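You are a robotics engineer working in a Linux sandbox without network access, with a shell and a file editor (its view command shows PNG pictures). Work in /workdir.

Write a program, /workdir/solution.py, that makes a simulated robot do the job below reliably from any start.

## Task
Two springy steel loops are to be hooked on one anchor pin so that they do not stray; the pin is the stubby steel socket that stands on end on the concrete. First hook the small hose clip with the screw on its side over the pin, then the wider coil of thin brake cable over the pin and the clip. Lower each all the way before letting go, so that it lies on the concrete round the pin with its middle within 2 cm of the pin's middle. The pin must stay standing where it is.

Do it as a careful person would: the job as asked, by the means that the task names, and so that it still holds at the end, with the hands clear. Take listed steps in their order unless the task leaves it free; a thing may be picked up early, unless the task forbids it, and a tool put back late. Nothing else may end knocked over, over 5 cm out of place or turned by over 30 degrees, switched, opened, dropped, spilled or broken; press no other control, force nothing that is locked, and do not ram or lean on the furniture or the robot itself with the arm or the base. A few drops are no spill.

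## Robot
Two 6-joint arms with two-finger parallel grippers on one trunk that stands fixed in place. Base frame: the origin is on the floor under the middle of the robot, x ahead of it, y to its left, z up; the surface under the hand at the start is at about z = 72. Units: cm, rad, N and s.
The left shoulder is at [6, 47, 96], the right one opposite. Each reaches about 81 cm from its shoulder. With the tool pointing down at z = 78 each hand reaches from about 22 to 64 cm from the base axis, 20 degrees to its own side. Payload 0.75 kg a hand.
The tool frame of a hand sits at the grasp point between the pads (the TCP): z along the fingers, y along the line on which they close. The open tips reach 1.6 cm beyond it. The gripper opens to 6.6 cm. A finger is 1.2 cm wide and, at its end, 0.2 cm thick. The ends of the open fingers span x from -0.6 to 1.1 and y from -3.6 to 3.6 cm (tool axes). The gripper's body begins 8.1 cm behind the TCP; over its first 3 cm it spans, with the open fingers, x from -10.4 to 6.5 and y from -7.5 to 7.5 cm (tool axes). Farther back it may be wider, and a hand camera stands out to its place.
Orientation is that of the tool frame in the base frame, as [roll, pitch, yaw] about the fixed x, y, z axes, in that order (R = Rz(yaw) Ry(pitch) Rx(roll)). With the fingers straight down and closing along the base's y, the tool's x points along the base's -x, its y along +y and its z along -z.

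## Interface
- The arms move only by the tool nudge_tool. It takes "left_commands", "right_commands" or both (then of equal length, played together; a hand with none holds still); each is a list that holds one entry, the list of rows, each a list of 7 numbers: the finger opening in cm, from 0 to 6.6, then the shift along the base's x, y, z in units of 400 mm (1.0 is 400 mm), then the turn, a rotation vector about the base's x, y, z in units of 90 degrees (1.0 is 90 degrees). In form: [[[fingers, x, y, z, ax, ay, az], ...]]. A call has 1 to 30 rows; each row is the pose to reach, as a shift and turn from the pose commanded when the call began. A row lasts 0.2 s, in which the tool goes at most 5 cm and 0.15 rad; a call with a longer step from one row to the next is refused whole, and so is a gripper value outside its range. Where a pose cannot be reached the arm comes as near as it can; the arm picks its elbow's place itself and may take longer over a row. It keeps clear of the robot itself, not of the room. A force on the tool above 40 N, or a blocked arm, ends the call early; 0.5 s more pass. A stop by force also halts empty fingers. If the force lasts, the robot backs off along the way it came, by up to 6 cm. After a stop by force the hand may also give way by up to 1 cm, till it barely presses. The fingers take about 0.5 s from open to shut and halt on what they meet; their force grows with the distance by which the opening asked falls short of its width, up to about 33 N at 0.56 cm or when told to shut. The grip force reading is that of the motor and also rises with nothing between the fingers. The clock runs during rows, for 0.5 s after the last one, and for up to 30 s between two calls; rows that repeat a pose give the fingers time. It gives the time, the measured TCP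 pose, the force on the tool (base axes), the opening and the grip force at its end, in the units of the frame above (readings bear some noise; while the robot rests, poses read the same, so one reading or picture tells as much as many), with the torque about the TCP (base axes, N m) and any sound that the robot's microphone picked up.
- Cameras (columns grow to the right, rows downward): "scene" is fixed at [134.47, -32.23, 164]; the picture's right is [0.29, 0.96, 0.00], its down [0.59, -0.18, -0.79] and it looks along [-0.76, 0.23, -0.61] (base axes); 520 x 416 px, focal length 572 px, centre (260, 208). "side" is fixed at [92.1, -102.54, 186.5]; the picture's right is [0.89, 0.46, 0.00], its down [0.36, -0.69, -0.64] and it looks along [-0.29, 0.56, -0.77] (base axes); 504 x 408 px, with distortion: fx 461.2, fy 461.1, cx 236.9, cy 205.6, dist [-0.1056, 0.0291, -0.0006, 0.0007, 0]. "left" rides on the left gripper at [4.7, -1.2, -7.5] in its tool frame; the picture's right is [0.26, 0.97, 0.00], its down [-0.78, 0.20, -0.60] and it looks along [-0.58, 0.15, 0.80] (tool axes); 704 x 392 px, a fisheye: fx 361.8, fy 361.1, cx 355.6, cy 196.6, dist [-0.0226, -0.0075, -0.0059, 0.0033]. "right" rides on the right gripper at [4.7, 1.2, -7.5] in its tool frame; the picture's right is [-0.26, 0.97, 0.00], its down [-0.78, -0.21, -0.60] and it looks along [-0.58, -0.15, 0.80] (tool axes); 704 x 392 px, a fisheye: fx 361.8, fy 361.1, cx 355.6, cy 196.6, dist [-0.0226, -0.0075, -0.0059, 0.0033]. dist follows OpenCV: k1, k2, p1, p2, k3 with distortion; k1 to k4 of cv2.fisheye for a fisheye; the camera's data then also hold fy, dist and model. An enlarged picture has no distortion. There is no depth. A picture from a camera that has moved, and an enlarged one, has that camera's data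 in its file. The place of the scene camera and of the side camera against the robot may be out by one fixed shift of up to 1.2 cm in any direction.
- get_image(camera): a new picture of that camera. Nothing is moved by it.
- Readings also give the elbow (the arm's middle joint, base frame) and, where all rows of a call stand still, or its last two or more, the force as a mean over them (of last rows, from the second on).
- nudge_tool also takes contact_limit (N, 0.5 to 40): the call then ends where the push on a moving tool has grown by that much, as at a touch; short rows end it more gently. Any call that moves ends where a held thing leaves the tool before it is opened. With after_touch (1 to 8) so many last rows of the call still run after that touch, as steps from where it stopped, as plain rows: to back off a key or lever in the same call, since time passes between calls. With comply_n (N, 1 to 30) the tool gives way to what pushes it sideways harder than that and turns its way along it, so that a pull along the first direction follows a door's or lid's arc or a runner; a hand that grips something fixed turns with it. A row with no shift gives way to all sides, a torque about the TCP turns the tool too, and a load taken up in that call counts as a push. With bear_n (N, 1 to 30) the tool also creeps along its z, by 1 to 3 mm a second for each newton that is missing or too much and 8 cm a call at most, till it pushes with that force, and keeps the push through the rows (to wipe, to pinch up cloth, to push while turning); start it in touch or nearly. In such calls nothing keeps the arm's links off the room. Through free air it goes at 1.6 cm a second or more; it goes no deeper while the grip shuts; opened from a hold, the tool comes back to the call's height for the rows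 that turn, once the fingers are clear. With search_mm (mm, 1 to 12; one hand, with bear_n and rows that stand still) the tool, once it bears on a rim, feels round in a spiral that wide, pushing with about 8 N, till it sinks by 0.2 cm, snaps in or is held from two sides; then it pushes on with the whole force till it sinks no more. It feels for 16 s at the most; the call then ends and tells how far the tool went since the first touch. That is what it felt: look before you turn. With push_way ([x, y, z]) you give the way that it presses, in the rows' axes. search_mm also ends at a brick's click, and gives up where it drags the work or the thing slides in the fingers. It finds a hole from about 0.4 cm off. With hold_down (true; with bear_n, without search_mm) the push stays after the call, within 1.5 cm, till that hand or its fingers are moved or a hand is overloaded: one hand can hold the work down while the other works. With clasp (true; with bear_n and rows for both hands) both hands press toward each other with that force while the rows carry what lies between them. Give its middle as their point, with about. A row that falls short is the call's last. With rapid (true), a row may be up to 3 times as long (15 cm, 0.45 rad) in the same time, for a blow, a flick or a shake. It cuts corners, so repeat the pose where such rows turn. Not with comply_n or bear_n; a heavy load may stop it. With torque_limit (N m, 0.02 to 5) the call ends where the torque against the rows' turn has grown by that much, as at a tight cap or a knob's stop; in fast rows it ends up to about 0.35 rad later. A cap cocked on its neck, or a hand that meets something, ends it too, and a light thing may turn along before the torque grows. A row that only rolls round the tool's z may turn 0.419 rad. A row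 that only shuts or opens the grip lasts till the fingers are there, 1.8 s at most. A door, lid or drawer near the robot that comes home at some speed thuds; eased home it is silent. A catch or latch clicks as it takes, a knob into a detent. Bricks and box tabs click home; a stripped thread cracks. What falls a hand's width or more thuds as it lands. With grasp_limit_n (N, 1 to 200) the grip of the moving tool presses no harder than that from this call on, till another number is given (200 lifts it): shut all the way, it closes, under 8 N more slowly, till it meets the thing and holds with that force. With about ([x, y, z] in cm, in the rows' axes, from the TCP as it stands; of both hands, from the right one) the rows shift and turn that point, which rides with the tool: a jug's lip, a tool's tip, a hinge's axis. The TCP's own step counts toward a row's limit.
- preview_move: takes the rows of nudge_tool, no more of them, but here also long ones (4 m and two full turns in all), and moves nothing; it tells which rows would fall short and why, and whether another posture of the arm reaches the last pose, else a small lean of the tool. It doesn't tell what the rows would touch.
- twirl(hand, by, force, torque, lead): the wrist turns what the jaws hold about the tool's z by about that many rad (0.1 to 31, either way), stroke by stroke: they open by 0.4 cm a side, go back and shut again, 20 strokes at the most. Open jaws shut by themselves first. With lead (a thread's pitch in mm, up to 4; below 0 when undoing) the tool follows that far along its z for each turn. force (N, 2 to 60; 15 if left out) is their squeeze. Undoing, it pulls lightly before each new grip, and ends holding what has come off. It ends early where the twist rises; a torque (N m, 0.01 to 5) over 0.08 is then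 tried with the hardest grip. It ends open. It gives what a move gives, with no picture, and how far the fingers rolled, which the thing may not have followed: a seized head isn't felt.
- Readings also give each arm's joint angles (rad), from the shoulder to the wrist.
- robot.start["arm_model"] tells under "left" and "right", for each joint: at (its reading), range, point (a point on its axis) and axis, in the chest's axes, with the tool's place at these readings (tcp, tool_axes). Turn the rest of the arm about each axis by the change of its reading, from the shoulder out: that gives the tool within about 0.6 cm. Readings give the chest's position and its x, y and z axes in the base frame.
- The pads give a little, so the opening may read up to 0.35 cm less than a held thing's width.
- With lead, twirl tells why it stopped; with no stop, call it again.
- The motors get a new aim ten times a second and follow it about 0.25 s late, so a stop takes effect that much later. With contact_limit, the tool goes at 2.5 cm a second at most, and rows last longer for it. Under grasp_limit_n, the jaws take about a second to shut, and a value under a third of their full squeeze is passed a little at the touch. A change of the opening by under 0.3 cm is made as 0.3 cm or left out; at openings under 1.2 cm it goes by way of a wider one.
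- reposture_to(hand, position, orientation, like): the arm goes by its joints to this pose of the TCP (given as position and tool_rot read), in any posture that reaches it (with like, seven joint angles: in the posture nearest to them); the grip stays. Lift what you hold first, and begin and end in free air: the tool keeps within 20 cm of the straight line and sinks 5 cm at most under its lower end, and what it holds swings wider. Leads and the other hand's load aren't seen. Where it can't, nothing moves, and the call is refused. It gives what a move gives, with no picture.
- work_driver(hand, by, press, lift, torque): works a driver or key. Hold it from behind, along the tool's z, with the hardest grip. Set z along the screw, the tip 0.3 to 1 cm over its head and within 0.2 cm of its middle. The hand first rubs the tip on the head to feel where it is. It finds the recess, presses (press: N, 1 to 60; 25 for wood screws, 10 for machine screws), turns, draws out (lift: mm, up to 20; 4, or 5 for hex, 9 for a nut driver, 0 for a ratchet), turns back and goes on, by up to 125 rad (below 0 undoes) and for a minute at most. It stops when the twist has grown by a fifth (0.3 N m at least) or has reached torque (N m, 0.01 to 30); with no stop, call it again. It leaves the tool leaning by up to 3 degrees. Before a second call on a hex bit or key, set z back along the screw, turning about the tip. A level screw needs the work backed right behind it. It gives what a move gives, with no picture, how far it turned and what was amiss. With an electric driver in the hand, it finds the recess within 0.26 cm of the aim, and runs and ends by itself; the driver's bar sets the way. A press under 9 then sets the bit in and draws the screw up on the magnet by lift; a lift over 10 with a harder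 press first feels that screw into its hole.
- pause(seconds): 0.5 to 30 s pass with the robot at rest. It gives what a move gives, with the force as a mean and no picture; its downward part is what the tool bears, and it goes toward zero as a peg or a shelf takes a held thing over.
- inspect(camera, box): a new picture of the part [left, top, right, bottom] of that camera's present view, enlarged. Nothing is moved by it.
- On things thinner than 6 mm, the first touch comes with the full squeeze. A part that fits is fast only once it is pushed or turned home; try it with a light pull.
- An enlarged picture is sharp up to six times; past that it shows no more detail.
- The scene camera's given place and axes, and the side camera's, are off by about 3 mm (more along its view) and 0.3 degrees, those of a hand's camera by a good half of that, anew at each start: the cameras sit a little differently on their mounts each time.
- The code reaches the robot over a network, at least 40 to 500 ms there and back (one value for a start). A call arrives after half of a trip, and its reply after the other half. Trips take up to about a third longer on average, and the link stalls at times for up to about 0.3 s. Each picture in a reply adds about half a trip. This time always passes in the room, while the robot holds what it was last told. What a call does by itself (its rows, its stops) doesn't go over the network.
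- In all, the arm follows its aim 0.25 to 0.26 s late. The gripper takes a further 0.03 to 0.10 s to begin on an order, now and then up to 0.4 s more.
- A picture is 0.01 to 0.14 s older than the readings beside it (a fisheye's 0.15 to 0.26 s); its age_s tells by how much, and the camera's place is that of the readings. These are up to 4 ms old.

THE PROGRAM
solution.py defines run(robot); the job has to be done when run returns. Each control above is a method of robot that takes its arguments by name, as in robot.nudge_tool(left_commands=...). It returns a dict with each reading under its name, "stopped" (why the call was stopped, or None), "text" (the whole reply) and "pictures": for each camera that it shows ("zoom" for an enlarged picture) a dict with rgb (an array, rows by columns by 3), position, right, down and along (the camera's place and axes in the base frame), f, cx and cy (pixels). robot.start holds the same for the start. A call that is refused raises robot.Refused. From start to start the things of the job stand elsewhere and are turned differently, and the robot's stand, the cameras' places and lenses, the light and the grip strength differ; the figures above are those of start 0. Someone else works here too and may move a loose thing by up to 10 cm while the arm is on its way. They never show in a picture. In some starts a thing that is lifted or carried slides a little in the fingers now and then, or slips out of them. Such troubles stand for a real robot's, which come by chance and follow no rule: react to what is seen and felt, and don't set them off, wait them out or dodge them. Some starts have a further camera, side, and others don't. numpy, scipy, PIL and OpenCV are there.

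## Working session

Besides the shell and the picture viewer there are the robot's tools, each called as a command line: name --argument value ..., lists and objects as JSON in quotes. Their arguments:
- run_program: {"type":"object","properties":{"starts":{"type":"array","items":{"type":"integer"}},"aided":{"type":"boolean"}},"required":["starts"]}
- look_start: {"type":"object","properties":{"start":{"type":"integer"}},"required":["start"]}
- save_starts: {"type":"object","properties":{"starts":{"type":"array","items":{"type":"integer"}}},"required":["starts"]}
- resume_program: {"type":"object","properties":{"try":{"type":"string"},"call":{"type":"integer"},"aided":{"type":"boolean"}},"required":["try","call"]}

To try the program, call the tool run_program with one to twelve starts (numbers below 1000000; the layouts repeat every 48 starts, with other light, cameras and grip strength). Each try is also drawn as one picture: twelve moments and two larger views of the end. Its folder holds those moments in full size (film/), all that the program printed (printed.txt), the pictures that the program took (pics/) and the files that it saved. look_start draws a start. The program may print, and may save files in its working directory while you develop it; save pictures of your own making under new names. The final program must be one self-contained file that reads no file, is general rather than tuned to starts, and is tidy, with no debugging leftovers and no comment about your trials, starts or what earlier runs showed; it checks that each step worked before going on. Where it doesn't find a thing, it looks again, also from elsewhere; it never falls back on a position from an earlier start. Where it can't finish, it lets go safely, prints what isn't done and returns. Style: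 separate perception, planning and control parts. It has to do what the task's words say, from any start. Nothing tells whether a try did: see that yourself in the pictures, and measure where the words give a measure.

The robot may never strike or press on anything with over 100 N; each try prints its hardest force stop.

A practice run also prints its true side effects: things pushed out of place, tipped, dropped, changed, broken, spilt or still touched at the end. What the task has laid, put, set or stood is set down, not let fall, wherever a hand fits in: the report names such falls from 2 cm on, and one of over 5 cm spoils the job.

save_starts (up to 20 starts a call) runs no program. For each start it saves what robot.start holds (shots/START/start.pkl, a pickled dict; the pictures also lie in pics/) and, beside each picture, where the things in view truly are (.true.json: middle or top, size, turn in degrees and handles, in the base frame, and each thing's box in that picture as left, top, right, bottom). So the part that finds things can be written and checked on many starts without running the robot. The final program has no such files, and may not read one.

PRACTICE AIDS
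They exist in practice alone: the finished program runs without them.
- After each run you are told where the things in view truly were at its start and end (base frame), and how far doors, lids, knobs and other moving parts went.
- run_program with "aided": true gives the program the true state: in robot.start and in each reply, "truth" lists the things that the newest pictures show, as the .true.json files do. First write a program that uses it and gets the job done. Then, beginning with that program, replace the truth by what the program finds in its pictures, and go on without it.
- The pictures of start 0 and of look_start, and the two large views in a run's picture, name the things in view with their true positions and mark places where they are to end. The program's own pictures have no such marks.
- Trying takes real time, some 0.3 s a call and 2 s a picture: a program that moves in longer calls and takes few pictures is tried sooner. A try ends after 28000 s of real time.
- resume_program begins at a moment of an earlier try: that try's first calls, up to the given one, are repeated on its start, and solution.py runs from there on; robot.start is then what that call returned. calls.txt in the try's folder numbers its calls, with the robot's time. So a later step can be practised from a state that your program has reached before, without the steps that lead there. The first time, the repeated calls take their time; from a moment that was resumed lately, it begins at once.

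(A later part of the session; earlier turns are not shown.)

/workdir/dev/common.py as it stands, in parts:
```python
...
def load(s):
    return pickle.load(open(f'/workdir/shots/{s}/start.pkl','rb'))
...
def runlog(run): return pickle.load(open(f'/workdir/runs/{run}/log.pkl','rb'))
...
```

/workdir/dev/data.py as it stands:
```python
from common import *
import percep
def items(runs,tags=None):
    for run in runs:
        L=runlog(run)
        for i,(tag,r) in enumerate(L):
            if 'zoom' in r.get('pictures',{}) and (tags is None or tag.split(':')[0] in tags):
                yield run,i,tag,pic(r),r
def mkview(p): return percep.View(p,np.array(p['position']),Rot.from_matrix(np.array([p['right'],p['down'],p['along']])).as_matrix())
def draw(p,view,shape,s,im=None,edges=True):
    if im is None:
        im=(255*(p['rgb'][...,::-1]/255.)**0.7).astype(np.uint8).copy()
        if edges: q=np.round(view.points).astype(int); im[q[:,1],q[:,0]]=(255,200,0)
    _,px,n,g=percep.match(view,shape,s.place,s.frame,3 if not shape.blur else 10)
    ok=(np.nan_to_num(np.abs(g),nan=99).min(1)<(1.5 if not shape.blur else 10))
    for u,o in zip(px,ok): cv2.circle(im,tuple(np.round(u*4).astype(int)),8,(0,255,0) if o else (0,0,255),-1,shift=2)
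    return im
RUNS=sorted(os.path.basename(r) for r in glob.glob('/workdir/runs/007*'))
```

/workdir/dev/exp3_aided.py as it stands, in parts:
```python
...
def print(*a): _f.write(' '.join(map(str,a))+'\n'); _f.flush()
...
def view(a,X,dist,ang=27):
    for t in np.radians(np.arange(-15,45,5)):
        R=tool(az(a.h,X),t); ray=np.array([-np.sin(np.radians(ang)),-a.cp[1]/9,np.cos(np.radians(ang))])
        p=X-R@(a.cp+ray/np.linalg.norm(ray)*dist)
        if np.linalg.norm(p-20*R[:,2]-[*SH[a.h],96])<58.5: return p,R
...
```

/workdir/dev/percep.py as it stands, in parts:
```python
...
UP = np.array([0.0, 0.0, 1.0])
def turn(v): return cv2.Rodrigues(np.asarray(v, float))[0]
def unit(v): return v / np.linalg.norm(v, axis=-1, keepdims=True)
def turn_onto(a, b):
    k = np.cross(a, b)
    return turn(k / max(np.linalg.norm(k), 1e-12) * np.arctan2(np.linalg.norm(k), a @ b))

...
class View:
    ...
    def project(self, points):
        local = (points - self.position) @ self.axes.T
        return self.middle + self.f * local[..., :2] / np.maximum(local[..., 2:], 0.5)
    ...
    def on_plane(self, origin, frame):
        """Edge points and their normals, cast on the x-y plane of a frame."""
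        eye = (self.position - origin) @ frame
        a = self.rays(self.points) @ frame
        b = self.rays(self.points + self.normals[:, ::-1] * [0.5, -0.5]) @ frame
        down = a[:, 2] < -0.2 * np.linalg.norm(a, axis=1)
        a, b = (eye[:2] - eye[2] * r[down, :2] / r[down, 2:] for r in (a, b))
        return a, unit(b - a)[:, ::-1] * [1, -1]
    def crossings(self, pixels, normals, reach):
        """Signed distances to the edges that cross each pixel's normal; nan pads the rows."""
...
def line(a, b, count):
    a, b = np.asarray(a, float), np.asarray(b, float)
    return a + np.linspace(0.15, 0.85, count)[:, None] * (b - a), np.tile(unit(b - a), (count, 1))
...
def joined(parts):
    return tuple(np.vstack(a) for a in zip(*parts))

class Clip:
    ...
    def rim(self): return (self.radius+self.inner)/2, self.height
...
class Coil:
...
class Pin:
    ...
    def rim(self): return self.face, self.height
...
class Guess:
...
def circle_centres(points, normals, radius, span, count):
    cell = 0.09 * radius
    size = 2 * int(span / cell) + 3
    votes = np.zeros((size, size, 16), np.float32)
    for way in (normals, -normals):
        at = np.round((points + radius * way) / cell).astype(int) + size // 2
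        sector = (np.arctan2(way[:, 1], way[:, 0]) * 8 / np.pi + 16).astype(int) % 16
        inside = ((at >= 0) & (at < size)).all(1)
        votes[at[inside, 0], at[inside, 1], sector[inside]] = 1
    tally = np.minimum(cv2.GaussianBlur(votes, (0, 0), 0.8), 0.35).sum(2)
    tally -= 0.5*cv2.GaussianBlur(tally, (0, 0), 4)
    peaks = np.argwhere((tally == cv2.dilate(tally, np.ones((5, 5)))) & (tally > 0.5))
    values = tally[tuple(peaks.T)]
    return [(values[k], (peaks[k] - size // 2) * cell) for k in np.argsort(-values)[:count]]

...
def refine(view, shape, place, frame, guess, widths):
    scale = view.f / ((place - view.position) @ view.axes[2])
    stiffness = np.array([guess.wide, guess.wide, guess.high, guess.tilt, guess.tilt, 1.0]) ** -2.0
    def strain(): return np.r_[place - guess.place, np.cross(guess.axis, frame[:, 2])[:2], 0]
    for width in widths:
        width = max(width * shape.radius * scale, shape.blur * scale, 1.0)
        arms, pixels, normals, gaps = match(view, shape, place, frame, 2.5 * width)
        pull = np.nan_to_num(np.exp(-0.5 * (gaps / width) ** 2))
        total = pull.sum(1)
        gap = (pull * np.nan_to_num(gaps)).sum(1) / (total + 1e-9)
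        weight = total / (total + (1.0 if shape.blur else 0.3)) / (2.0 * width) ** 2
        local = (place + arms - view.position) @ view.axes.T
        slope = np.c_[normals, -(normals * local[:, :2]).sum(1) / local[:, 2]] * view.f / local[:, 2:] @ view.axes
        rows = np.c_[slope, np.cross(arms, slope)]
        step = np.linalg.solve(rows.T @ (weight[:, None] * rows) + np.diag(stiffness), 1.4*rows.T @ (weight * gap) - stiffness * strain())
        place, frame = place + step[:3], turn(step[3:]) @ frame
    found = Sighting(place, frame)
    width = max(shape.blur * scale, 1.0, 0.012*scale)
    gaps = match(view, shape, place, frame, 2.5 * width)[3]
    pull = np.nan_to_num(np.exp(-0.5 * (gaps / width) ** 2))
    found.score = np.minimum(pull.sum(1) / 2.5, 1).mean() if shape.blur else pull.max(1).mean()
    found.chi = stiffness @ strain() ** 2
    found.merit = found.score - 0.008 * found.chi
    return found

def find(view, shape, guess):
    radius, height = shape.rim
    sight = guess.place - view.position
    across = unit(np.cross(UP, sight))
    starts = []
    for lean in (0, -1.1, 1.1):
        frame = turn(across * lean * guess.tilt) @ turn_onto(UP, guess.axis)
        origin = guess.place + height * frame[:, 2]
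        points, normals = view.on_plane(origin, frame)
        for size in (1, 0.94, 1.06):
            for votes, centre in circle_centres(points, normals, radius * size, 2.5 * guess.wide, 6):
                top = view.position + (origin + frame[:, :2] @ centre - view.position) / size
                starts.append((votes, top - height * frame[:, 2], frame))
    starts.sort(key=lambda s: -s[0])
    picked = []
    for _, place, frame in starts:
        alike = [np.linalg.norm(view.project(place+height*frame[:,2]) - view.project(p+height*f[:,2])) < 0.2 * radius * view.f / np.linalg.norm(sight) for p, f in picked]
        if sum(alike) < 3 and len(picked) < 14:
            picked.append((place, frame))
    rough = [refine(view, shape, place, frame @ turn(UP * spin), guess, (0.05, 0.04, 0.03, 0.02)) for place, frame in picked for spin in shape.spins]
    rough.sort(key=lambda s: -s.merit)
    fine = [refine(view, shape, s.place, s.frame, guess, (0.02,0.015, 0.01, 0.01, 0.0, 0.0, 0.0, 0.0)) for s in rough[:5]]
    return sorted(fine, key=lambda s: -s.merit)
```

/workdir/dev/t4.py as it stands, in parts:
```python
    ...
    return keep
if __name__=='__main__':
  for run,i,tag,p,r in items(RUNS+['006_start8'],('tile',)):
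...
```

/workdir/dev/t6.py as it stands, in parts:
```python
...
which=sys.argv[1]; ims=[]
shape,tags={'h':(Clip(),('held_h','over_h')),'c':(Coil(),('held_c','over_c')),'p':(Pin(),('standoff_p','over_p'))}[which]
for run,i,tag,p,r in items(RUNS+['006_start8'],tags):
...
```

View /workdir/dev/m1.png

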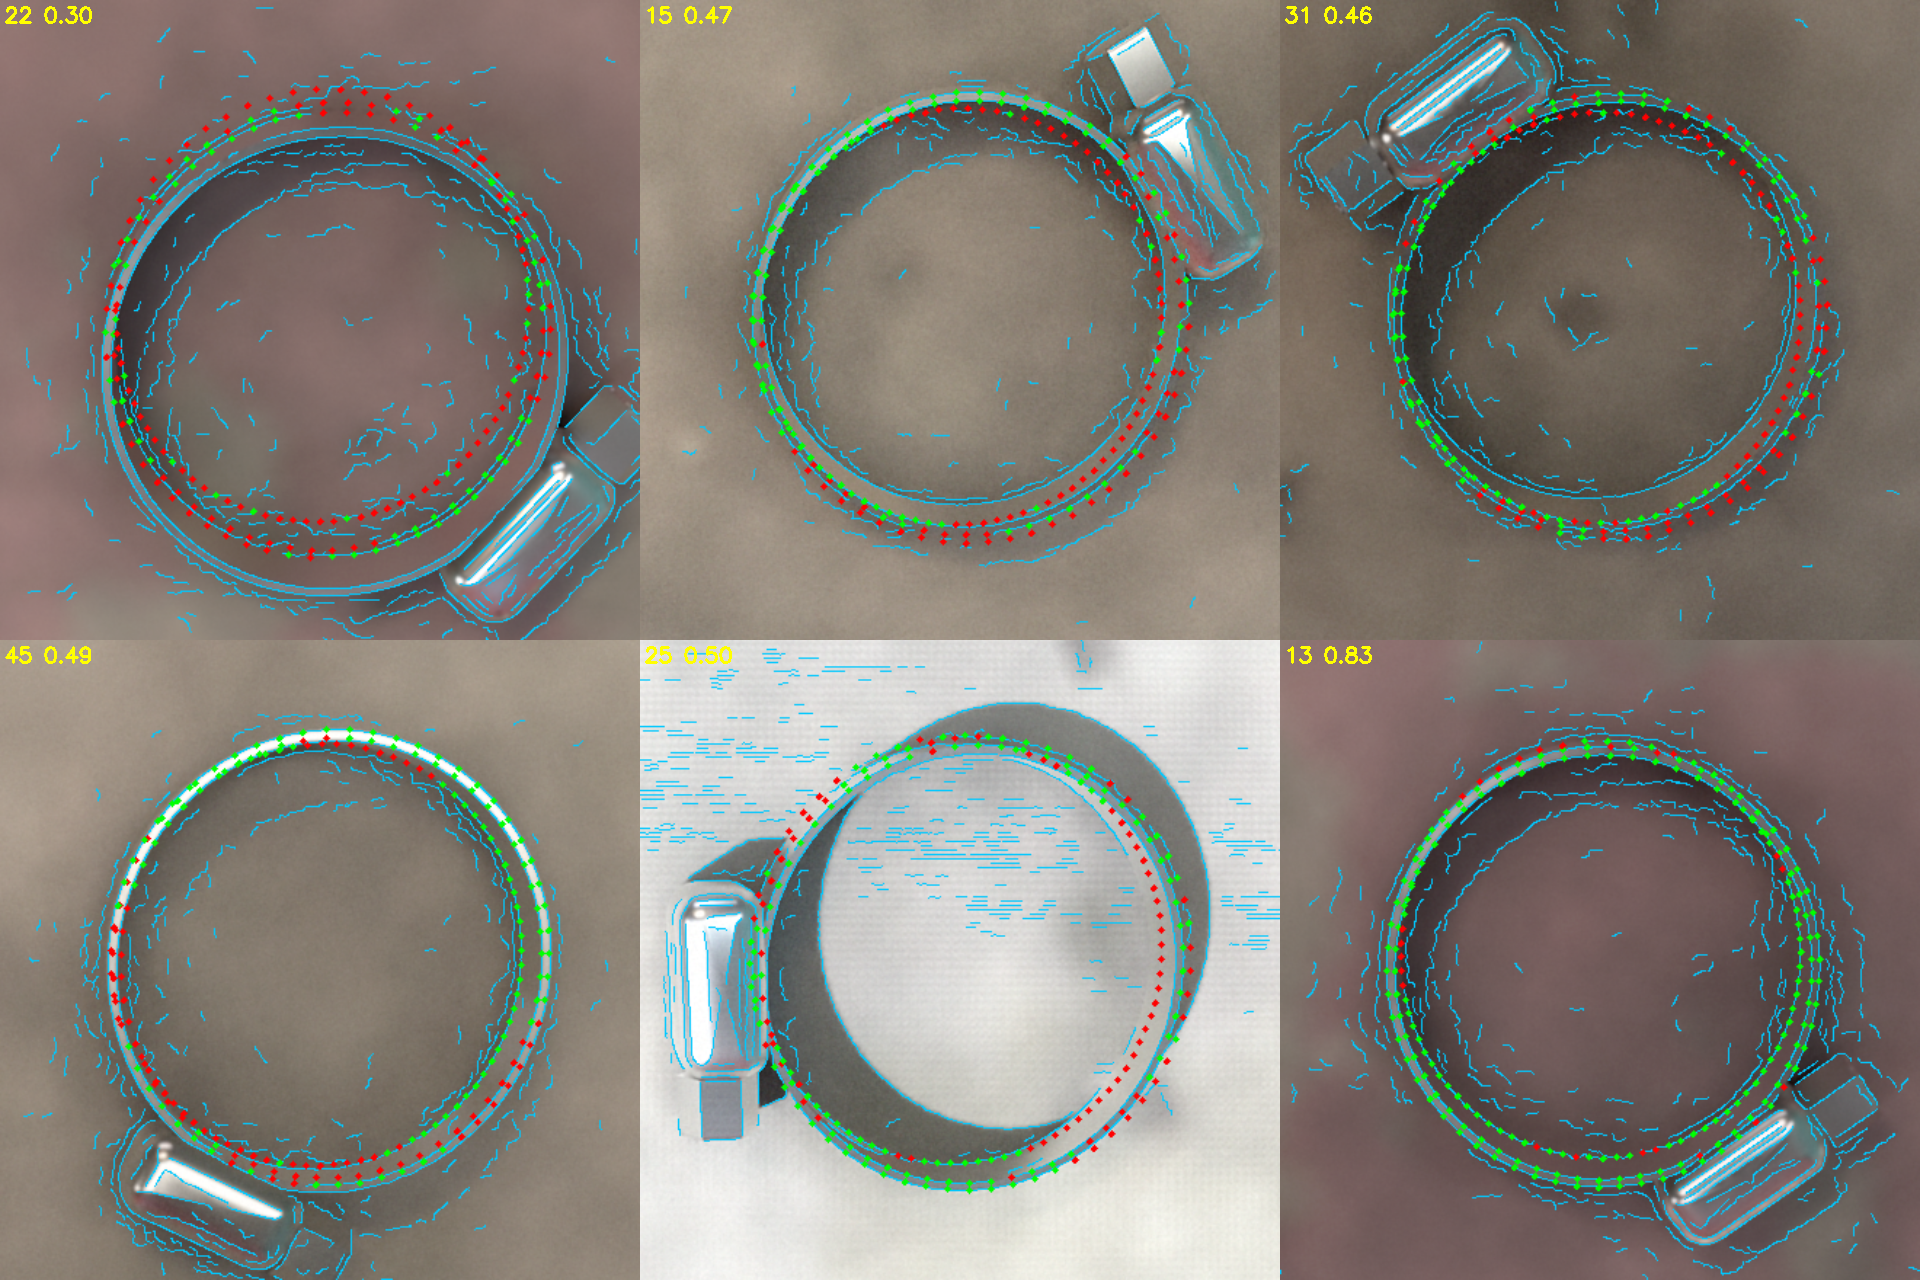

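```bash
cd /workdir/dev; cp percep.py percep_v1.py; python - <<'E'
s=open('percep.py').read()
a=s.index('def find(view')
s=s[:a]+'''
def seeds(view, shape, guess):
    radius, height = shape.rim
    across = unit(np.cross(UP, guess.place - view.position))
    found = []
    for lean in (0, -1.1, 1.1):
        frame = turn(across * lean * guess.tilt) @ turn_onto(UP, guess.axis)
        origin = guess.place + height * frame[:, 2]
        points, normals = view.on_plane(origin, frame)
        for size in (1, 0.96, 1.04, 0.92, 1.08):
            for votes, centre in circle_centres(points, normals, radius * size, 2.5 * guess.wide, 6):
                top = view.position + (origin + frame[:, :2] @ centre - view.position) / size
                found.append((votes, top - height * frame[:, 2], frame))
    found.sort(key=lambda s: -s[0])
    return [s[1:] for s in found]

def best_apart(sightings, gap, count):
    kept = []
    for s in sorted(sightings, key=lambda s: -s.merit):
        if all(np.linalg.norm(s.pixel - k.pixel) > gap for k in kept):
            kept.append(s)
    return kept[:count]

NS=40; NR=3; NJ=8; KEEP=3
def find(view, shape, guess):
    chance = np.random.default_rng(0)
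    radius, height = shape.rim
    rough = [refine(view, shape, place, frame @ turn(UP * chance.uniform(0, 7)), guess, (0.05, 0.035, 0.02)) for place, frame in seeds(view, shape, guess)[:NS]]
    results = []
    for best in best_apart(rough, 6, KEEP):
        for trial in range(NJ * NR if not results or best.merit > 0.6 * max(r.merit for r in results) else 3):
            top = best.place + height * best.axis
            top = top + (top - view.position) * chance.normal(0, 0.012) + chance.normal(0, 0.02 * radius, 3)
            frame = turn(chance.normal(0, [0.05, 0.05, 0])) @ best.frame @ turn(UP * chance.uniform(0, 7) * (trial % 2))
            other = refine(view, shape, top - height * frame[:, 2], frame, guess, (0.03, 0.015, 0, 0))
            best = max(best, other, key=lambda s: s.merit)
        results.append(refine(view, shape, best.place, best.frame, guess, (0, 0, 0, 0)))
    return best_apart(results, 30, KEEP)
'''
s=s.replace("    found.chi =","    found.pixel = view.project(place + shape.rim[1] * frame[:, 2])\n    found.chi =")
s=s.replace("cell = 0.09 * radius","cell = CELL * radius").replace(">= 7\n",">= CHAIN\n").replace("UP = np","CELL=0.06; CHAIN=7\nUP = np",1)
open('percep.py','w').write(s)
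E
cat > bench.py <<'E'
from data import *
import percep, time, sys, importlib
from multiprocessing import Pool
cv2.setNumThreads(1)
np.set_printoptions(precision=2,suppress=True,linewidth=200)
SETS={'Clip':(('look_h','end_h','hover_h','held_h','over_h','end_c'),0.6),'Pin':(('look_s','end_h','end_c','standoff_p','over_p'),1.4),'Coil':(('look_c','hover_c','held_c','end_c'),0.2)}
def job(a):
    run,opts,names=a; out=[]
    for k,v in opts.items(): setattr(percep,k,v)
    for name in names:
        tags,h=SETS[name]; shape=getattr(percep,name)()
        for run,i,tag,p,r in items([run],tags):
            c=np.array(r['T'][shape.name]['centre']); c[2]-=h; t=time.time(); v=mkview(p)
            far=tag[:4] in('look','end_')
            F=percep.find(v,shape,percep.Guess(c,2 if far else 1,1.0 if far else 0.6,0.07)); s=F[0]
            out.append(((run,i,tag,name),s.score,s.place-c,np.degrees(s.axis[:2]),time.time()-t))
    return out
def bench(opts,names=('Clip','Pin','Coil'),show=True):
    with Pool(2) as P: R=sum(P.map(job,[(r,opts,names) for r in RUNS],1),[])
    B=pickle.load(open('best.pkl','rb')) if os.path.exists('best.pkl') else {}
    for k,s,*_ in R: B[k]=max(B.get(k,0),s)
    pickle.dump(B,open('best.pkl','wb'))
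    for n in names:
        Q=[r for r in R if r[0][3]==n]
        print(opts,n,len(Q),'mean %.3f'%np.mean([r[1] for r in Q]),'short',sum(r[1]<B[r[0]]-0.08 for r in Q),'t %.2f'%np.mean([r[4] for r in Q]))
        if show:
            for r in Q:
                if r[1]<B[r[0]]-0.08 or r[1]<0.55: print('    ',r[0],'%.2f best %.2f'%(r[1],B[r[0]]),r[2],r[3].round())
if __name__=='__main__':
    for o in sys.argv[2:]: bench(eval('dict(%s)'%o),sys.argv[1].split(','))
E
export OMP_NUM_THREADS=1 OPENBLAS_NUM_THREADS=1; time python bench.py Clip,Pin,Coil "CHAIN=7" "CHAIN=12"
```

```text
{'CHAIN': 7} Clip 46 mean 0.743 short 0 t 1.16
     ('007_start25', 108, 'end_c:right', 'Clip') 0.53 best 0.53 [0.14 1.69 0.4 ] [-1. -0.]
     ('007_start3', 108, 'end_c:left', 'Clip') 0.52 best 0.52 [-0.22 -0.03 -0.15] [1. 5.]
     ('007_start47', 62, 'over_h:left', 'Clip') 0.50 best 0.50 [ 0.26 -0.38 -0.13] [ 2. -1.]
{'CHAIN': 7} Pin 52 mean 0.720 short 0 t 1.19
     ('007_start25', 90, 'standoff_p:right', 'Pin') 0.45 best 0.45 [-0.13  1.44  0.45] [-3. -2.]
     ('007_start3', 90, 'standoff_p:left', 'Pin') 0.52 best 0.52 [ 0.14 -0.1  -0.15] [1. 2.]
     ('007_start31', 90, 'standoff_p:right', 'Pin') 0.18 best 0.18 [-0.67 -0.24 -0.81] [-4. -0.]
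     ('007_start31', 100, 'over_p:right', 'Pin') 0.26 best 0.26 [-1.38  0.08 -0.39] [-5. -4.]
     ('007_start47', 53, 'standoff_p:left', 'Pin') 0.31 best 0.31 [-0.42  0.14  0.35] [2. 3.]
     ('007_start47', 59, 'over_p:left', 'Pin') 0.26 best 0.26 [-0.5  -0.39 -0.02] [ 7. -2.]
     ('007_start47', 90, 'standoff_p:right', 'Pin') 0.19 best 0.19 [-0.86 -0.49 -0.96] [1. 0.]
{'CHAIN': 7} Coil 24 mean 0.909 short 0 t 2.04
{'CHAIN': 12} Clip 46 mean 0.731 short 0 t 0.93
     ('007_start25', 108, 'end_c:right', 'Clip') 0.53 best 0.53 [0.14 1.69 0.4 ] [-1. -0.]
     ('007_start3', 71, 'end_h:left', 'Clip') 0.50 best 0.55 [-0.25 -0.05 -0.16] [1. 5.]
     ('007_start3', 108, 'end_c:left', 'Clip') 0.49 best 0.52 [-0.23 -0.03 -0.14] [1. 5.]
     ('007_start47', 62, 'over_h:left', 'Clip') 0.50 best 0.50 [ 0.27 -0.38 -0.13] [ 2. -1.]
{'CHAIN': 12} Pin 52 mean 0.711 short 0 t 0.88
     ('007_start25', 90, 'standoff_p:right', 'Pin') 0.43 best 0.45 [-0.13  1.44  0.45] [-3. -2.]
     ('007_start3', 90, 'standoff_p:left', 'Pin') 0.50 best 0.52 [ 0.14 -0.1  -0.15] [1. 2.]
     ('007_start31', 90, 'standoff_p:right', 'Pin') 0.16 best 0.18 [-1.16 -0.28 -0.73] [ 1. -2.]
     ('007_start31', 100, 'over_p:right', 'Pin') 0.25 best 0.26 [-1.58  0.04 -0.28] [-3. -3.]
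     ('007_start47', 53, 'standoff_p:left', 'Pin') 0.26 best 0.31 [-0.25  0.06  0.1 ] [3. 2.]
     ('007_start47', 59, 'over_p:left', 'Pin') 0.27 best 0.27 [-0.33 -0.46 -0.15] [ 6. -2.]
     ('007_start47', 90, 'standoff_p:right', 'Pin') 0.21 best 0.21 [-1.66 -0.45 -0.06] [ 0. -5.]
{'CHAIN': 12} Coil 24 mean 0.905 short 0 t 1.49
real	2m45.688s
user	4m39.342s
sys	0m6.672s
```

```bash
cd /workdir/dev; cat > t9.py <<'E'
from data import *
from percep import *
np.set_printoptions(precision=2,suppress=True,linewidth=200)
def screw_scores(view, clip):
    """outline in a frame whose x points at the screw"""
    out=[]
    scale = view.f / np.linalg.norm(clip.place - view.position); width=max(1.0,0.06*scale)
    parts=[line([2.93,-0.9,0.5],[2.93,0.9,0.5],10),line([2.2,-0.85,0.6],[2.9,-0.85,0.6],4),line([2.2,0.85,0.6],[2.9,0.85,0.6],4),
           line([2.85,0.85,0.55],[2.85,1.5,0.55],4),line([2.25,0.85,0.55],[2.25,1.5,0.55],4),line([2.2,1.45,0.65],[2.9,1.45,0.65],5),line([2.5,-0.8,1.0],[2.5,0.8,1.0],6)]
    P,T=joined(parts); base=turn_onto(UP,clip.axis)
    for side in (1,-1):
        for a in np.radians(np.arange(0,360,2)):
            F=base@turn(UP*a)@np.diag([1,side,1]); arms=P@F.T
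            px=view.project(clip.place+arms); n=unit(view.project(clip.place+arms+0.01*T@F.T)-px)[:,::-1]*[1,-1]
            g=view.crossings(px,n,2.5*width); out.append((np.nan_to_num(np.exp(-0.5*(g/width)**2)).max(1).mean(),np.degrees(a),side))
    return np.array(out)
shape=Clip()
for run,i,tag,p,r in items(RUNS,('look_h','end_h','hover_h','held_h','end_c')):
    v=mkview(p); T=r['T'][shape.name]; c=np.array(T['centre']); c[2]-=0.6
    s=find(v,shape,Guess(c,1.5,1,0.07))[0]
    S=screw_scores(v,s); e=(S[:,1]-T['yaw']+90+180)%360-180; k=S[:,0].argmax()
    print(run,tag,'%.2f'%s.score,'best %.2f err %d side %d'%(S[k,0],e[k],S[k,2]),'other %.2f'%S[np.abs(e)>45,0].max(),'mirror %.2f'%S[S[:,2]==-1,0].max())
E
cat > t10.py <<'E'
from data import *
from percep import *
import time
for run,i,tag,p,r in items(RUNS,('tile',)):
    t=time.time(); v=mkview(p); d=v.axes[2]; centre=v.position+d*(72-v.position[2])/d[2]; line='%s %2d'%(run[9:].rjust(2),i)
    T=runlog(run)[26][1]['T'] 
    for shape in (Clip(),Coil(),Pin()):
        c=np.array(T[shape.name]['centre']); u=v.project(c); inside=(u>0).all() and (u<704).all()
        F=find(v,shape,Guess(centre,9,1.2,0.07))
        tr=[s for s in F if np.linalg.norm(s.place[:2]-c[:2])<4]; fa=[s for s in F if s not in tr]
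        line+=' | %s %-8s F %s'%(shape.name[0], ('%.2f'%(tr[0].merit) if tr else 'MISS%d'%min(u.min(),(704-u).min()) if inside else ''), '%.2f'%(fa[0].merit) if fa else '    ')
    print(line,'%.1fs'%(time.time()-t))
E
export OMP_NUM_THREADS=1 OPENBLAS_NUM_THREADS=1; python t9.py > o9.txt & python t10.py > o10.txt; wait; cat o9.txt o10.txt
```

```text
007_start13 look_h:left 0.84 best 0.63 err 0 side 1 other 0.12 mirror 0.48
007_start13 hover_h:left 0.90 best 0.63 err -2 side 1 other 0.12 mirror 0.45
007_start13 held_h:left 0.78 best 0.45 err -4 side -1 other 0.27 mirror 0.45
007_start15 look_h:left 0.78 best 0.61 err -3 side 1 other 0.08 mirror 0.48
007_start15 hover_h:left 0.76 best 0.60 err -3 side 1 other 0.07 mirror 0.45
007_start15 held_h:left 0.84 best 0.50 err -4 side 1 other 0.17 mirror 0.36
007_start15 end_h:left 0.80 best 0.56 err -2 side 1 other 0.11 mirror 0.43
007_start22 look_h:left 0.86 best 0.62 err 4 side 1 other 0.16 mirror 0.46
007_start22 hover_h:left 0.84 best 0.47 err 2 side 1 other 0.12 mirror 0.36
007_start22 held_h:left 0.83 best 0.46 err -9 side -1 other 0.40 mirror 0.46
007_start22 end_h:left 0.67 best 0.48 err 1 side -1 other 0.25 mirror 0.48
007_start22 end_c:left 0.70 best 0.44 err 1 side 1 other 0.23 mirror 0.43
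007_start25 look_h:left 0.77 best 0.63 err 5 side 1 other 0.21 mirror 0.58
007_start25 hover_h:left 0.82 best 0.63 err 7 side 1 other 0.20 mirror 0.50
007_start25 held_h:left 0.85 best 0.63 err 8 side 1 other 0.17 mirror 0.45
007_start25 end_h:left 0.74 best 0.45 err 2 side 1 other 0.20 mirror 0.35
007_start25 end_c:right 0.53 best 0.55 err 136 side 1 other 0.55 mirror 0.54
007_start3 look_h:left 0.84 best 0.55 err -1 side 1 other 0.11 mirror 0.44
007_start3 hover_h:left 0.83 best 0.41 err 5 side 1 other 0.12 mirror 0.31
007_start3 held_h:left 0.79 best 0.37 err 8 side 1 other 0.21 mirror 0.30
007_start3 end_h:left 0.54 best 0.52 err 3 side 1 other 0.16 mirror 0.33
007_start3 end_c:left 0.51 best 0.47 err 1 side 1 other 0.27 mirror 0.35
007_start31 look_h:left 0.79 best 0.70 err -1 side 1 other 0.08 mirror 0.46
007_start31 hover_h:right 0.88 best 0.60 err 1 side 1 other 0.20 mirror 0.46
007_start31 held_h:right 0.83 best 0.48 err 0 side 1 other 0.24 mirror 0.38
007_start31 end_h:right 0.66 best 0.40 err -1 side 1 other 0.15 mirror 0.35
007_start31 end_c:right 0.67 best 0.46 err -1 side 1 other 0.14 mirror 0.34
007_start45 look_h:left 0.80 best 0.61 err 4 side 1 other 0.14 mirror 0.52
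007_start45 hover_h:left 0.80 best 0.59 err 4 side 1 other 0.10 mirror 0.45
007_start47 look_h:left 0.82 best 0.69 err -3 side 1 other 0.12 mirror 0.54
007_start47 hover_h:left 0.77 best 0.45 err -3 side 1 other 0.19 mirror 0.33
007_start47 held_h:left 0.62 best 0.57 err 165 side -1 other 0.57 mirror 0.57
007_start47 end_h:left 0.62 best 0.29 err -2 side 1 other 0.20 mirror 0.21
007_start47 end_c:right 0.66 best 0.57 err -156 side 1 other 0.57 mirror 0.53
13  4 | h 0.23     F      | c          F 0.10 | s          F 0.19 4.8s
13  7 | h          F 0.10 | c          F 0.17 | s          F 0.22 4.6s
13 10 | h          F 0.13 | c          F 0.15 | s          F 0.17 4.5s
13 13 | h 0.58     F 0.14 | c 0.56     F 0.24 | s 0.60     F      4.0s
13 17 | h          F 0.17 | c 0.89     F 0.08 | s 0.67     F      4.2s
13 20 | h          F 0.12 | c          F 0.16 | s          F 0.33 5.1s
13 23 | h          F 0.11 | c          F 0.14 | s          F 0.21 5.4s
15  4 | h 0.55     F      | c          F 0.11 | s 0.73     F      4.9s
15  7 | h          F 0.13 | c          F 0.20 | s          F 0.20 5.4s
15 10 | h          F 0.11 | c          F 0.16 | s          F 0.19 4.0s
15 13 | h          F 0.10 | c          F 0.12 | s 0.43     F      4.6s
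15 17 | h          F 0.18 | c 0.92     F 0.12 | s          F 0.21 4.7s
15 20 | h          F 0.14 | c          F 0.10 | s          F 0.30 4.6s
15 23 | h          F 0.12 | c MISS24   F 0.18 | s          F 0.18 4.1s
22  4 | h 0.27     F      | c          F 0.07 | s          F 0.17 4.1s
22  7 | h          F 0.10 | c          F 0.13 | s          F 0.14 4.6s
22 10 | h 0.54     F      | c 0.60     F 0.16 | s 0.72     F      4.3s
22 13 | h 0.23     F 0.17 | c 0.95     F 0.11 | s          F 0.20 5.2s
22 17 | h          F 0.19 | c 0.88     F 0.09 | s          F 0.18 5.0s
22 20 | h          F 0.18 | c          F 0.25 | s          F 0.24 5.4s
22 23 | h          F 0.14 | c          F 0.09 | s          F 0.22 5.7s
25  4 | h 0.58     F      | c          F 0.12 | s 0.58     F      4.6s
25  7 | h 0.54     F      | c          F 0.16 | s          F 0.21 5.7s
25 10 | h          F 0.21 | c 0.34     F 0.24 | s          F 0.23 6.3s
25 13 | h          F 0.08 | c 0.43     F 0.13 | s 0.65     F      5.0s
25 17 | h          F 0.17 | c 0.46     F 0.12 | s          F 0.21 5.1s
25 20 | h          F 0.21 | c 0.69     F 0.23 | s          F 0.28 5.3s
25 23 | h          F 0.12 | c          F 0.10 | s          F 0.23 5.3s
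 3  4 | h          F 0.10 | c          F 0.12 | s          F 0.17 5.4s
 3  7 | h 0.33     F      | c          F 0.13 | s 0.56     F      4.8s
 3 10 | h          F 0.11 | c          F 0.08 | s 0.67     F      4.3s
 3 13 | h          F 0.12 | c 0.76     F 0.17 | s          F 0.17 4.3s
 3 17 | h          F 0.15 | c 0.95     F 0.19 | s          F 0.14 4.2s
 3 20 | h          F 0.16 | c          F 0.19 | s          F 0.26 5.7s
 3 23 | h          F 0.09 | c          F 0.10 | s          F 0.18 5.6s
31  4 | h 0.44     F      | c          F 0.11 | s          F 0.16 4.7s
31  7 | h          F 0.10 | c          F 0.15 | s          F 0.18 4.6s
31 10 | h          F 0.16 | c          F 0.20 | s 0.72     F      5.5s
31 13 | h 0.60     F      | c          F 0.13 | s 0.22     F 0.18 4.4s
31 17 | h          F 0.08 | c 0.15     F 0.11 | s          F 0.13 4.9s
31 20 | h          F 0.17 | c 0.34     F 0.13 | s 0.18     F 0.33 4.6s
31 23 | h          F 0.15 | c 0.95     F 0.17 | s          F 0.24 4.4s
45  4 | h 0.11     F      | c          F 0.07 | s          F 0.11 5.1s
45  7 | h 0.31     F 0.10 | c          F 0.11 | s          F 0.25 4.6s
45 10 | h          F 0.15 | c          F 0.10 | s 0.47     F      4.1s
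45 13 | h          F 0.16 | c 0.91     F 0.08 | s          F 0.14 4.3s
45 17 | h          F 0.17 | c 0.61     F 0.09 | s          F 0.13 4.1s
45 20 | h          F 0.13 | c          F 0.22 | s MISS38   F 0.26 4.7s
45 23 | h          F 0.12 | c          F 0.15 | s          F 0.22 4.2s
47  4 | h 0.41     F      | c          F 0.12 | s          F 0.18 4.0s
47  7 | h 0.46     F      | c          F 0.13 | s          F 0.25 5.2s
47 10 | h          F 0.19 | c          F 0.20 | s 0.61     F      6.0s
47 13 | h          F 0.10 | c          F 0.10 | s          F 0.16 6.2s
47 17 | h          F 0.19 | c 0.75     F 0.08 | s          F 0.15 5.7s
47 20 | h          F 0.11 | c          F 0.17 | s 0.66     F 0.22 6.9s
47 23 | h          F 0.15 | c 0.68     F 0.14 | s          F 0.20 6.7s
```

```bash
cd /workdir; grep -h -E " (down|press|set) pos" runs/007_start{22,25,3,31,47}/notes.txt | cut -c1-170; ls runs/007_start45; cd dev; python - <<'E'
from common import *
np.set_printoptions(precision=2,suppress=True,linewidth=200)
S=set()
for s in range(60):
    st=load(s)
    for h in ('left','right'):
        p=st['pictures'][h]; R=Rot.from_euler('xyz',st[h+'_tool_rot']).as_matrix()
        S.add((h,p.get('model'),p['rgb'].shape,round(p['f']/20)*20,tuple((R.T@(np.array(p['position'])-st[h+'_position'])).round(0)+0)))
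for s in sorted(S,key=str): print(s)
m=st['arm_model']['left']; print({k:np.array(v) for k,v in m.items()})
E
```

```text
44 l down pos [45.22  6.76 74.07] err [-0.04 -0.08  0.03] [-0.1 -0.2 -0. ] qerr [ 2 -1  1 -4 -4  4] Fz 6.3 w 6.61 0.1 
64 l set pos [57.61  1.72 74.01] err [ 0.1 -0.1  0.4] [-0.4 -0.2 -0.1] qerr [-1 -6  0  6  0 -5] Fz 8.0 w 5.0 11.9 
80 l down pos [40.32 -7.34 73.78] err [-0.09  0.04 -0.01] [-0.1  0.   0.4] qerr [ 2 -3  8 -9 -5 17] Fz 7.5 w 2.55 0.1 
81 l press pos [40.37 -7.47 73.76] err [-0.04 -0.09  0.57] [-0.4  0.   0.2] qerr [  1 -13   7   1   0   6] Fz 12.4 w 2.55 0.0 
101 l set pos [54.93 -0.98 73.72] err [ 0.23 -0.14  0.52] [-0.4 -1.   0. ] qerr [  1 -10   8 -11 -15   7] Fz 9.8 w 0.56 21.6 
44 l down pos [48.3  18.03 73.82] err [-0.15  0.1  -0.03] [-0.1  0.1  0.4] qerr [-1 -5 11  2 -6  5] Fz 6.7 w 6.58 0.0 
64 l set pos [38.11 12.16 73.8 ] err [ 0.19 -0.29  0.37] [-0.4 -0.5 -0.4] qerr [ 1 -5 -5 -1  0 -6] Fz 8.1 w 5.07 13.2 
80 r down pos [43.66 -6.02 74.24] err [0.09 0.23 0.45] [ 0.5 -0.1  0.2] qerr [ -1  -7  -3  17   3 -18] Fz 12.9 w 2.6 0.1 
81 r press pos [43.83 -5.84 74.21] err [0.26 0.41 1.02] [ 0.7 -0.9 -0.1] qerr [  3 -17  -2 -14  -1  16] Fz 19.3 w 2.6 0.0 
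101 r set pos [33.68 15.19 75.8 ] err [-0.23 -0.14  1.98] [ 0.3 -0.4  0. ] qerr [  4 -78  94  -7 -23   6] Fz 2.9 w 0.57 27.8 
44 l down pos [57.84 22.39 74.08] err [-0.05  0.04  0.04] [-0.  -0.  -0.2] qerr [-1 -3  5  5 -2 -8] Fz 7.9 w 6.59 0.1 
64 l set pos [60.42  7.51 74.24] err [ 0.16 -0.24  0.43] [-0.3 -0.4 -0.2] qerr [  1   0 -12   3   4  -5] Fz 8.1 w 4.12 12.8 
80 l down pos [ 34.91 -12.84  74.38] err [ 0.23 -0.07  0.59] [-0.3 -0.5  0.1] qerr [ -1 -10   2  -8   0   4] Fz 11.4 w 2.59 0.0 
81 l press pos [ 34.92 -13.08  74.39] err [ 0.24 -0.31  1.2 ] [-1.  -0.5 -0.1] qerr [ -2 -20   5   2  -5  -4] Fz 16.1 w 2.56 0.0 
101 l set pos [57.58  4.28 74.11] err [ 0.07 -0.28  0.62] [-0.4 -0.6 -0.2] qerr [  3 -11   4  -3  -6   1] Fz 10.3 w 0.57 28.2 
44 r down pos [31.85  9.43 74.1 ] err [ 0.1  -0.05  0.08] [ 0.  -0.  -0.1] qerr [-2 -2  1  0  0  0] Fz 6.9 w 6.6 0.0 
64 r set pos [52.42 -1.86 74.14] err [0.   0.03 0.32] [ 0.5 -0.5 -0.1] qerr [  0 -19  31   0 -24   2] Fz 6.8 w 5.01 12.7 
80 r down pos [ 42.24 -22.33  73.88] err [-0.01  0.11  0.11] [ 0.4 -0.2  0.3] qerr [  0  -3   4  12  -7 -15] Fz 7.3 w 2.61 0.0 
81 r press pos [ 42.28 -22.33  73.85] err [0.03 0.11 0.68] [ 0.3 -0.4  0.2] qerr [  2 -19   6   3   5  -6] Fz 21.4 w 2.61 0.0 
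101 r set pos [49.82  0.92 73.75] err [0.2  0.09 0.5 ] [ 0.4 -0.4 -0.1] qerr [-1 -9  4 -1 -5  1] Fz 10.0 w 0.75 32.7 
44 l down pos [49.92 21.83 74.03] err [ 0.04 -0.11 -0.01] [-0.1 -0.3 -0.1] qerr [  2   2   0 -15  -7  14] Fz 7.3 w 6.59 0.1 
64 l set pos [53.65 -1.92 73.96] err [0.13 0.1  0.43] [-0.2 -0.1  0.2] qerr [ -2 -11   9   0  -1   2] Fz 10.8 w 3.94 13.4 
80 r down pos [ 35.9  -20.18  73.82] err [-0.17  0.1   0.04] [0.1 0.4 0.4] qerr [  1  -2   0  65   3 -69] Fz 10.5 w 2.59 0.1 
81 r press pos [ 35.94 -20.16  73.76] err [-0.13  0.12  0.58] [-0.   0.1  0.7] qerr [  2 -19   2  79  16 -89] Fz 32.0 w 2.62 0.8 
101 r set pos [51.6   0.32 73.72] err [0.04 0.31 0.45] [ 0.9 -0.7 -0. ] qerr [  3 -14  17   1 -22   4] Fz 7.9 w 0.58 33.2 
calls.txt
film
film.png
log.pkl
notes.txt
pics
printed.txt
solution.py
('left', 'fisheye', (392, 704, 3), 360, (np.float64(5.0), np.float64(-1.0), np.float64(-7.0)))
('left', 'fisheye', (392, 704, 3), 360, (np.float64(5.0), np.float64(-1.0), np.float64(-8.0)))
('right', 'fisheye', (392, 704, 3), 360, (np.float64(5.0), np.float64(1.0), np.float64(-7.0)))
('right', 'fisheye', (392, 704, 3), 360, (np.float64(5.0), np.float64(1.0), np.float64(-8.0)))
{'at': array([ 0.79,  0.45,  0.  ,  1.24, -0.  ,  1.47,  0.79]), 'range': array([[-3.05,  3.05],
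       [-1.82,  1.22],
       [ 0.  ,  0.  ],
       [ 0.03,  3.11],
       [-3.05,  3.05],
       [-1.83,  2.2 ],
       [-3.05,  3.05]]), 'point': array([[ 6.  , 47.  , -4.8 ],
       [ 6.  , 47.  ,  0.  ],
       [ 6.  , 47.  ,  0.  ],
       [18.92, 34.  , 24.49],
       [32.92, 19.91, 22.18],
       [39.93, 12.87, 21.03],
       [39.82, 12.98, 10.55]]), 'axis': array([[ 0.  ,  0.  , -1.  ],
       [ 0.71,  0.7 ,  0.  ],
       [ 0.  ,  0.  ,  0.  ],
       [ 0.71,  0.7 ,  0.  ],
       [-0.7 ,  0.7 ,  0.12],
       [ 0.71,  0.7 ,  0.  ],
       [ 0.01, -0.01,  1.  ]]), 'slides': array([False, False, False, False, False, False, False]), 'tcp': array([39.73, 13.08,  1.06]), 'tool_axes': array([[-1.  ,  0.  ,  0.01],
       [ 0.  ,  1.  ,  0.01],
       [-0.01,  0.01, -1.  ]])}
```

```bash
cd /workdir; sed -n '/^8[5-9] r/,$p' runs/007_start25/notes.txt | cut -c1-170; cd dev; python - <<'E'
from common import *
L=runlog('007_start25')
for i in (97,101,103): print(i,L[i][0],L[i][1]['text'][:900],'\n')
E
```

```text
85 r lift pos [45.01 -6.08 79.46] err [0.54 0.14 1.22] [ 0.7 -0.4 -0.3] qerr [ -6 -17 -13   6  16  -5] Fz -10.0 w 0.57 27.6 
   truth [('coiled brake cable', [48.1, -9.7, 77.4], 1)]
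in hand [ 0.99 -4.69  1.79]
88 r standoff pos [32.79 11.97 79.4 ] err [ 0.37 -0.32  0.16] [ 0.4 -0.7 -1.1] qerr [ -3 -16  31 -23 -26  28] Fz 2.8 w 0.57 27.1 
   truth [('coiled brake cable', [36.8, 9.2, 77.4], 1), ('socket', [37.9, 12.6, 73.4], 0)]
91 r over pos [33.62 15.13 78.42] err [-0.27 -0.24  0.22] [ 0.1 -0.3 -0.1] qerr [  4 -41  76  -8 -38  10] Fz 3.2 w 0.57 27.1 
   truth [('coiled brake cable', [37.6, 12.5, 76.5], 2), ('socket', [37.9, 12.6, 73.4], 0)]
93 r fix pos [33.97 15.45 78.23] err [0.05 0.22 0.61] [0.6 0.  0.1] qerr [ -1  -3 -12   6   6  -4] Fz 3.3 w 0.57 26.7 
   truth [('coiled brake cable', [38.0, 12.7, 76.1], 2)]
97 r fix pos [33.81 15.53 76.62] err [-0.06  0.18  0.79] [ 1.  -0.5  0.1] qerr [  2 -34  48  -3 -34   3] Fz 3.6 w 0.57 26.4 
   truth [('coiled brake cable', [37.8, 12.9, 74.6], 1)]
101 r set pos [33.68 15.19 75.8 ] err [-0.23 -0.14  1.98] [ 0.3 -0.4  0. ] qerr [  4 -78  94  -7 -23   6] Fz 2.9 w 0.57 27.8 
   truth [('coiled brake cable', [37.7, 12.5, 73.8], 1), ('socket', [37.9, 12.6, 73.4], 0)]
103 r grip pos [33.66 15.19 75.85] Fz 4.2 w 1.38 0.0 
   truth [('coiled brake cable', [37.6, 12.5, 72.2], 0), ('socket', [37.9, 12.6, 73.4], 0)]
105 r away pos [33.98 16.26 84.37] err [0.32 1.07 2.52] [ 2.1 -0.8 -0.2] qerr [   2   44 -160    2   78    2] Fz -2.6 w 1.38 0.0 
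   truth [('coiled brake cable', [37.6, 12.5, 72.2], 0), ('socket', [37.9, 12.6, 73.4], 0)]
106 r look pos [34.    8.81 80.74] err [-0.3  -0.2  -1.63] [-2.   1.4  0.2] qerr [  1  46 -43   7  38  -4] Fz -6.6 w 6.6 0.0 
   truth [('coiled brake cable', [37.6, 12.5, 72.2], 0), ('socket', [37.9, 12.6, 73.4], 0)]
97 fix t: 131.4
left_position: [31.97, 33.16, 95.52]
left_tool_rot: [-3.141, 0.003, 2.637]
left_wrist_force: [0.4, -0.6, -0.3]
left_ft_torque: [0.07, 0.2, -0.02]
left_width: 6.58
left_gripper_force: 0.0
left_joint angles: [0.489, -0.148, 0.0, 2.096, 0.0, 1.19, -0.016]
left_elbow: [7.29, 46.29, 126.51]
right_position: [33.81, 15.53, 76.62]
right_tool_rot: [3.141, 0.456, -2.061]
right_wrist_force: [2.6, 6.3, 3.6]
right_ft_torque: [-0.31, 0.2, -0.02]
right_width: 0.57
right_gripper_force: 26.4
right_joint angles: [1.162, 1.229, 0.0, 0.539, -0.045, 0.92, 0.101]
right_elbow: [18.0, -19.19, 100.41]
right joints allow a turn about the tool's z of: [0.0, 0.0]
chest position: [-0.0, -0.0, 96.0]
chest axes: [[1.0, 0.0, 0.0], [0.0, 1.0, 0.0], [0.0, 0.0, 1.0]]
stops so far: 1, the hardest at 40 N 

101 set t: 134.0
left_position: [31.97, 33.16, 95.52]
left_tool_rot: [-3.141, 0.005, 2.637]
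left_wrist_force: [1.2, -0.2, 0.1]
left_ft_torque: [0.01, 0.15, -0.01]
left_width: 6.58
left_gripper_force: 0.0
left_joint angles: [0.49, -0.148, 0.0, 2.096, 0.0, 1.19, -0.016]
left_elbow: [7.29, 46.29, 126.51]
right_position: [33.68, 15.19, 75.8]
right_tool_rot: [-3.138, 0.444, -2.06]
right_wrist_force: [-0.3, -0.6, 2.9]
right_ft_torque: [0.01, 0.05, -0.01]
right_width: 0.57
right_gripper_force: 27.8
right_joint angles: [1.164, 1.23, 0.0, 0.56, -0.049, 0.911, 0.103]
right_elbow: [18.0, -19.19, 100.41]
right hand out of reach, approached as far as the arm can: row 2 (row 2: joint 2 at its end (1 is at the shoulder); short by 0.6 cm and 0.0 rad)
right joints allow a turn about the tool's z of: [2.967, -3.142]
chest position: [-0.0, -0.0, 96.0]
chest axes: [[1.0, 0.0, 0.0], [0.0, 1.0, 0.0], [0.0, 0.0, 1.0]] 

103 grip t: 136.1
left_position: [31.98, 33.16, 95.52]
left_tool_rot: [-3.141, 0.005, 2.637]
left_wrist_force: [1.1, -0.3, 0.6]
left_mean force: [0.54, -0.13, 0.51]
left_ft_torque: [0.02, 0.14, 0.03]
left_width: 6.58
left_gripper_force: 0.2
left_joint angles: [0.49, -0.148, 0.0, 2.096, 0.0, 1.19, -0.016]
left_elbow: [7.29, 46.29, 126.51]
right_position: [33.66, 15.19, 75.85]
right_tool_rot: [-3.136, 0.442, -2.06]
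right_wrist_force: [-8.2, -19.7, 4.2]
right_mean force: [-7.78, -18.97, 4.05]
right_ft_torque: [0.11, -0.08, 0.04]
right_width: 1.38
right_gripper_force: 0.0
right_joint angles: [1.164, 1.23, 0.0, 0.559, -0.049, 0.913, 0.103]
right_elbow: [18.0, -19.19, 100.41]
right joints allow a turn about the tool's z of: [2.967, -3.142]
chest position: [-0.0, -0.0, 96.0]
chest axes: [[1.0, 0.0, 0.0], [0.0, 1.0, 0.0], [0.0, 0.0, 1.0]]
stops so far: 1, the hardest at 40 N 
```

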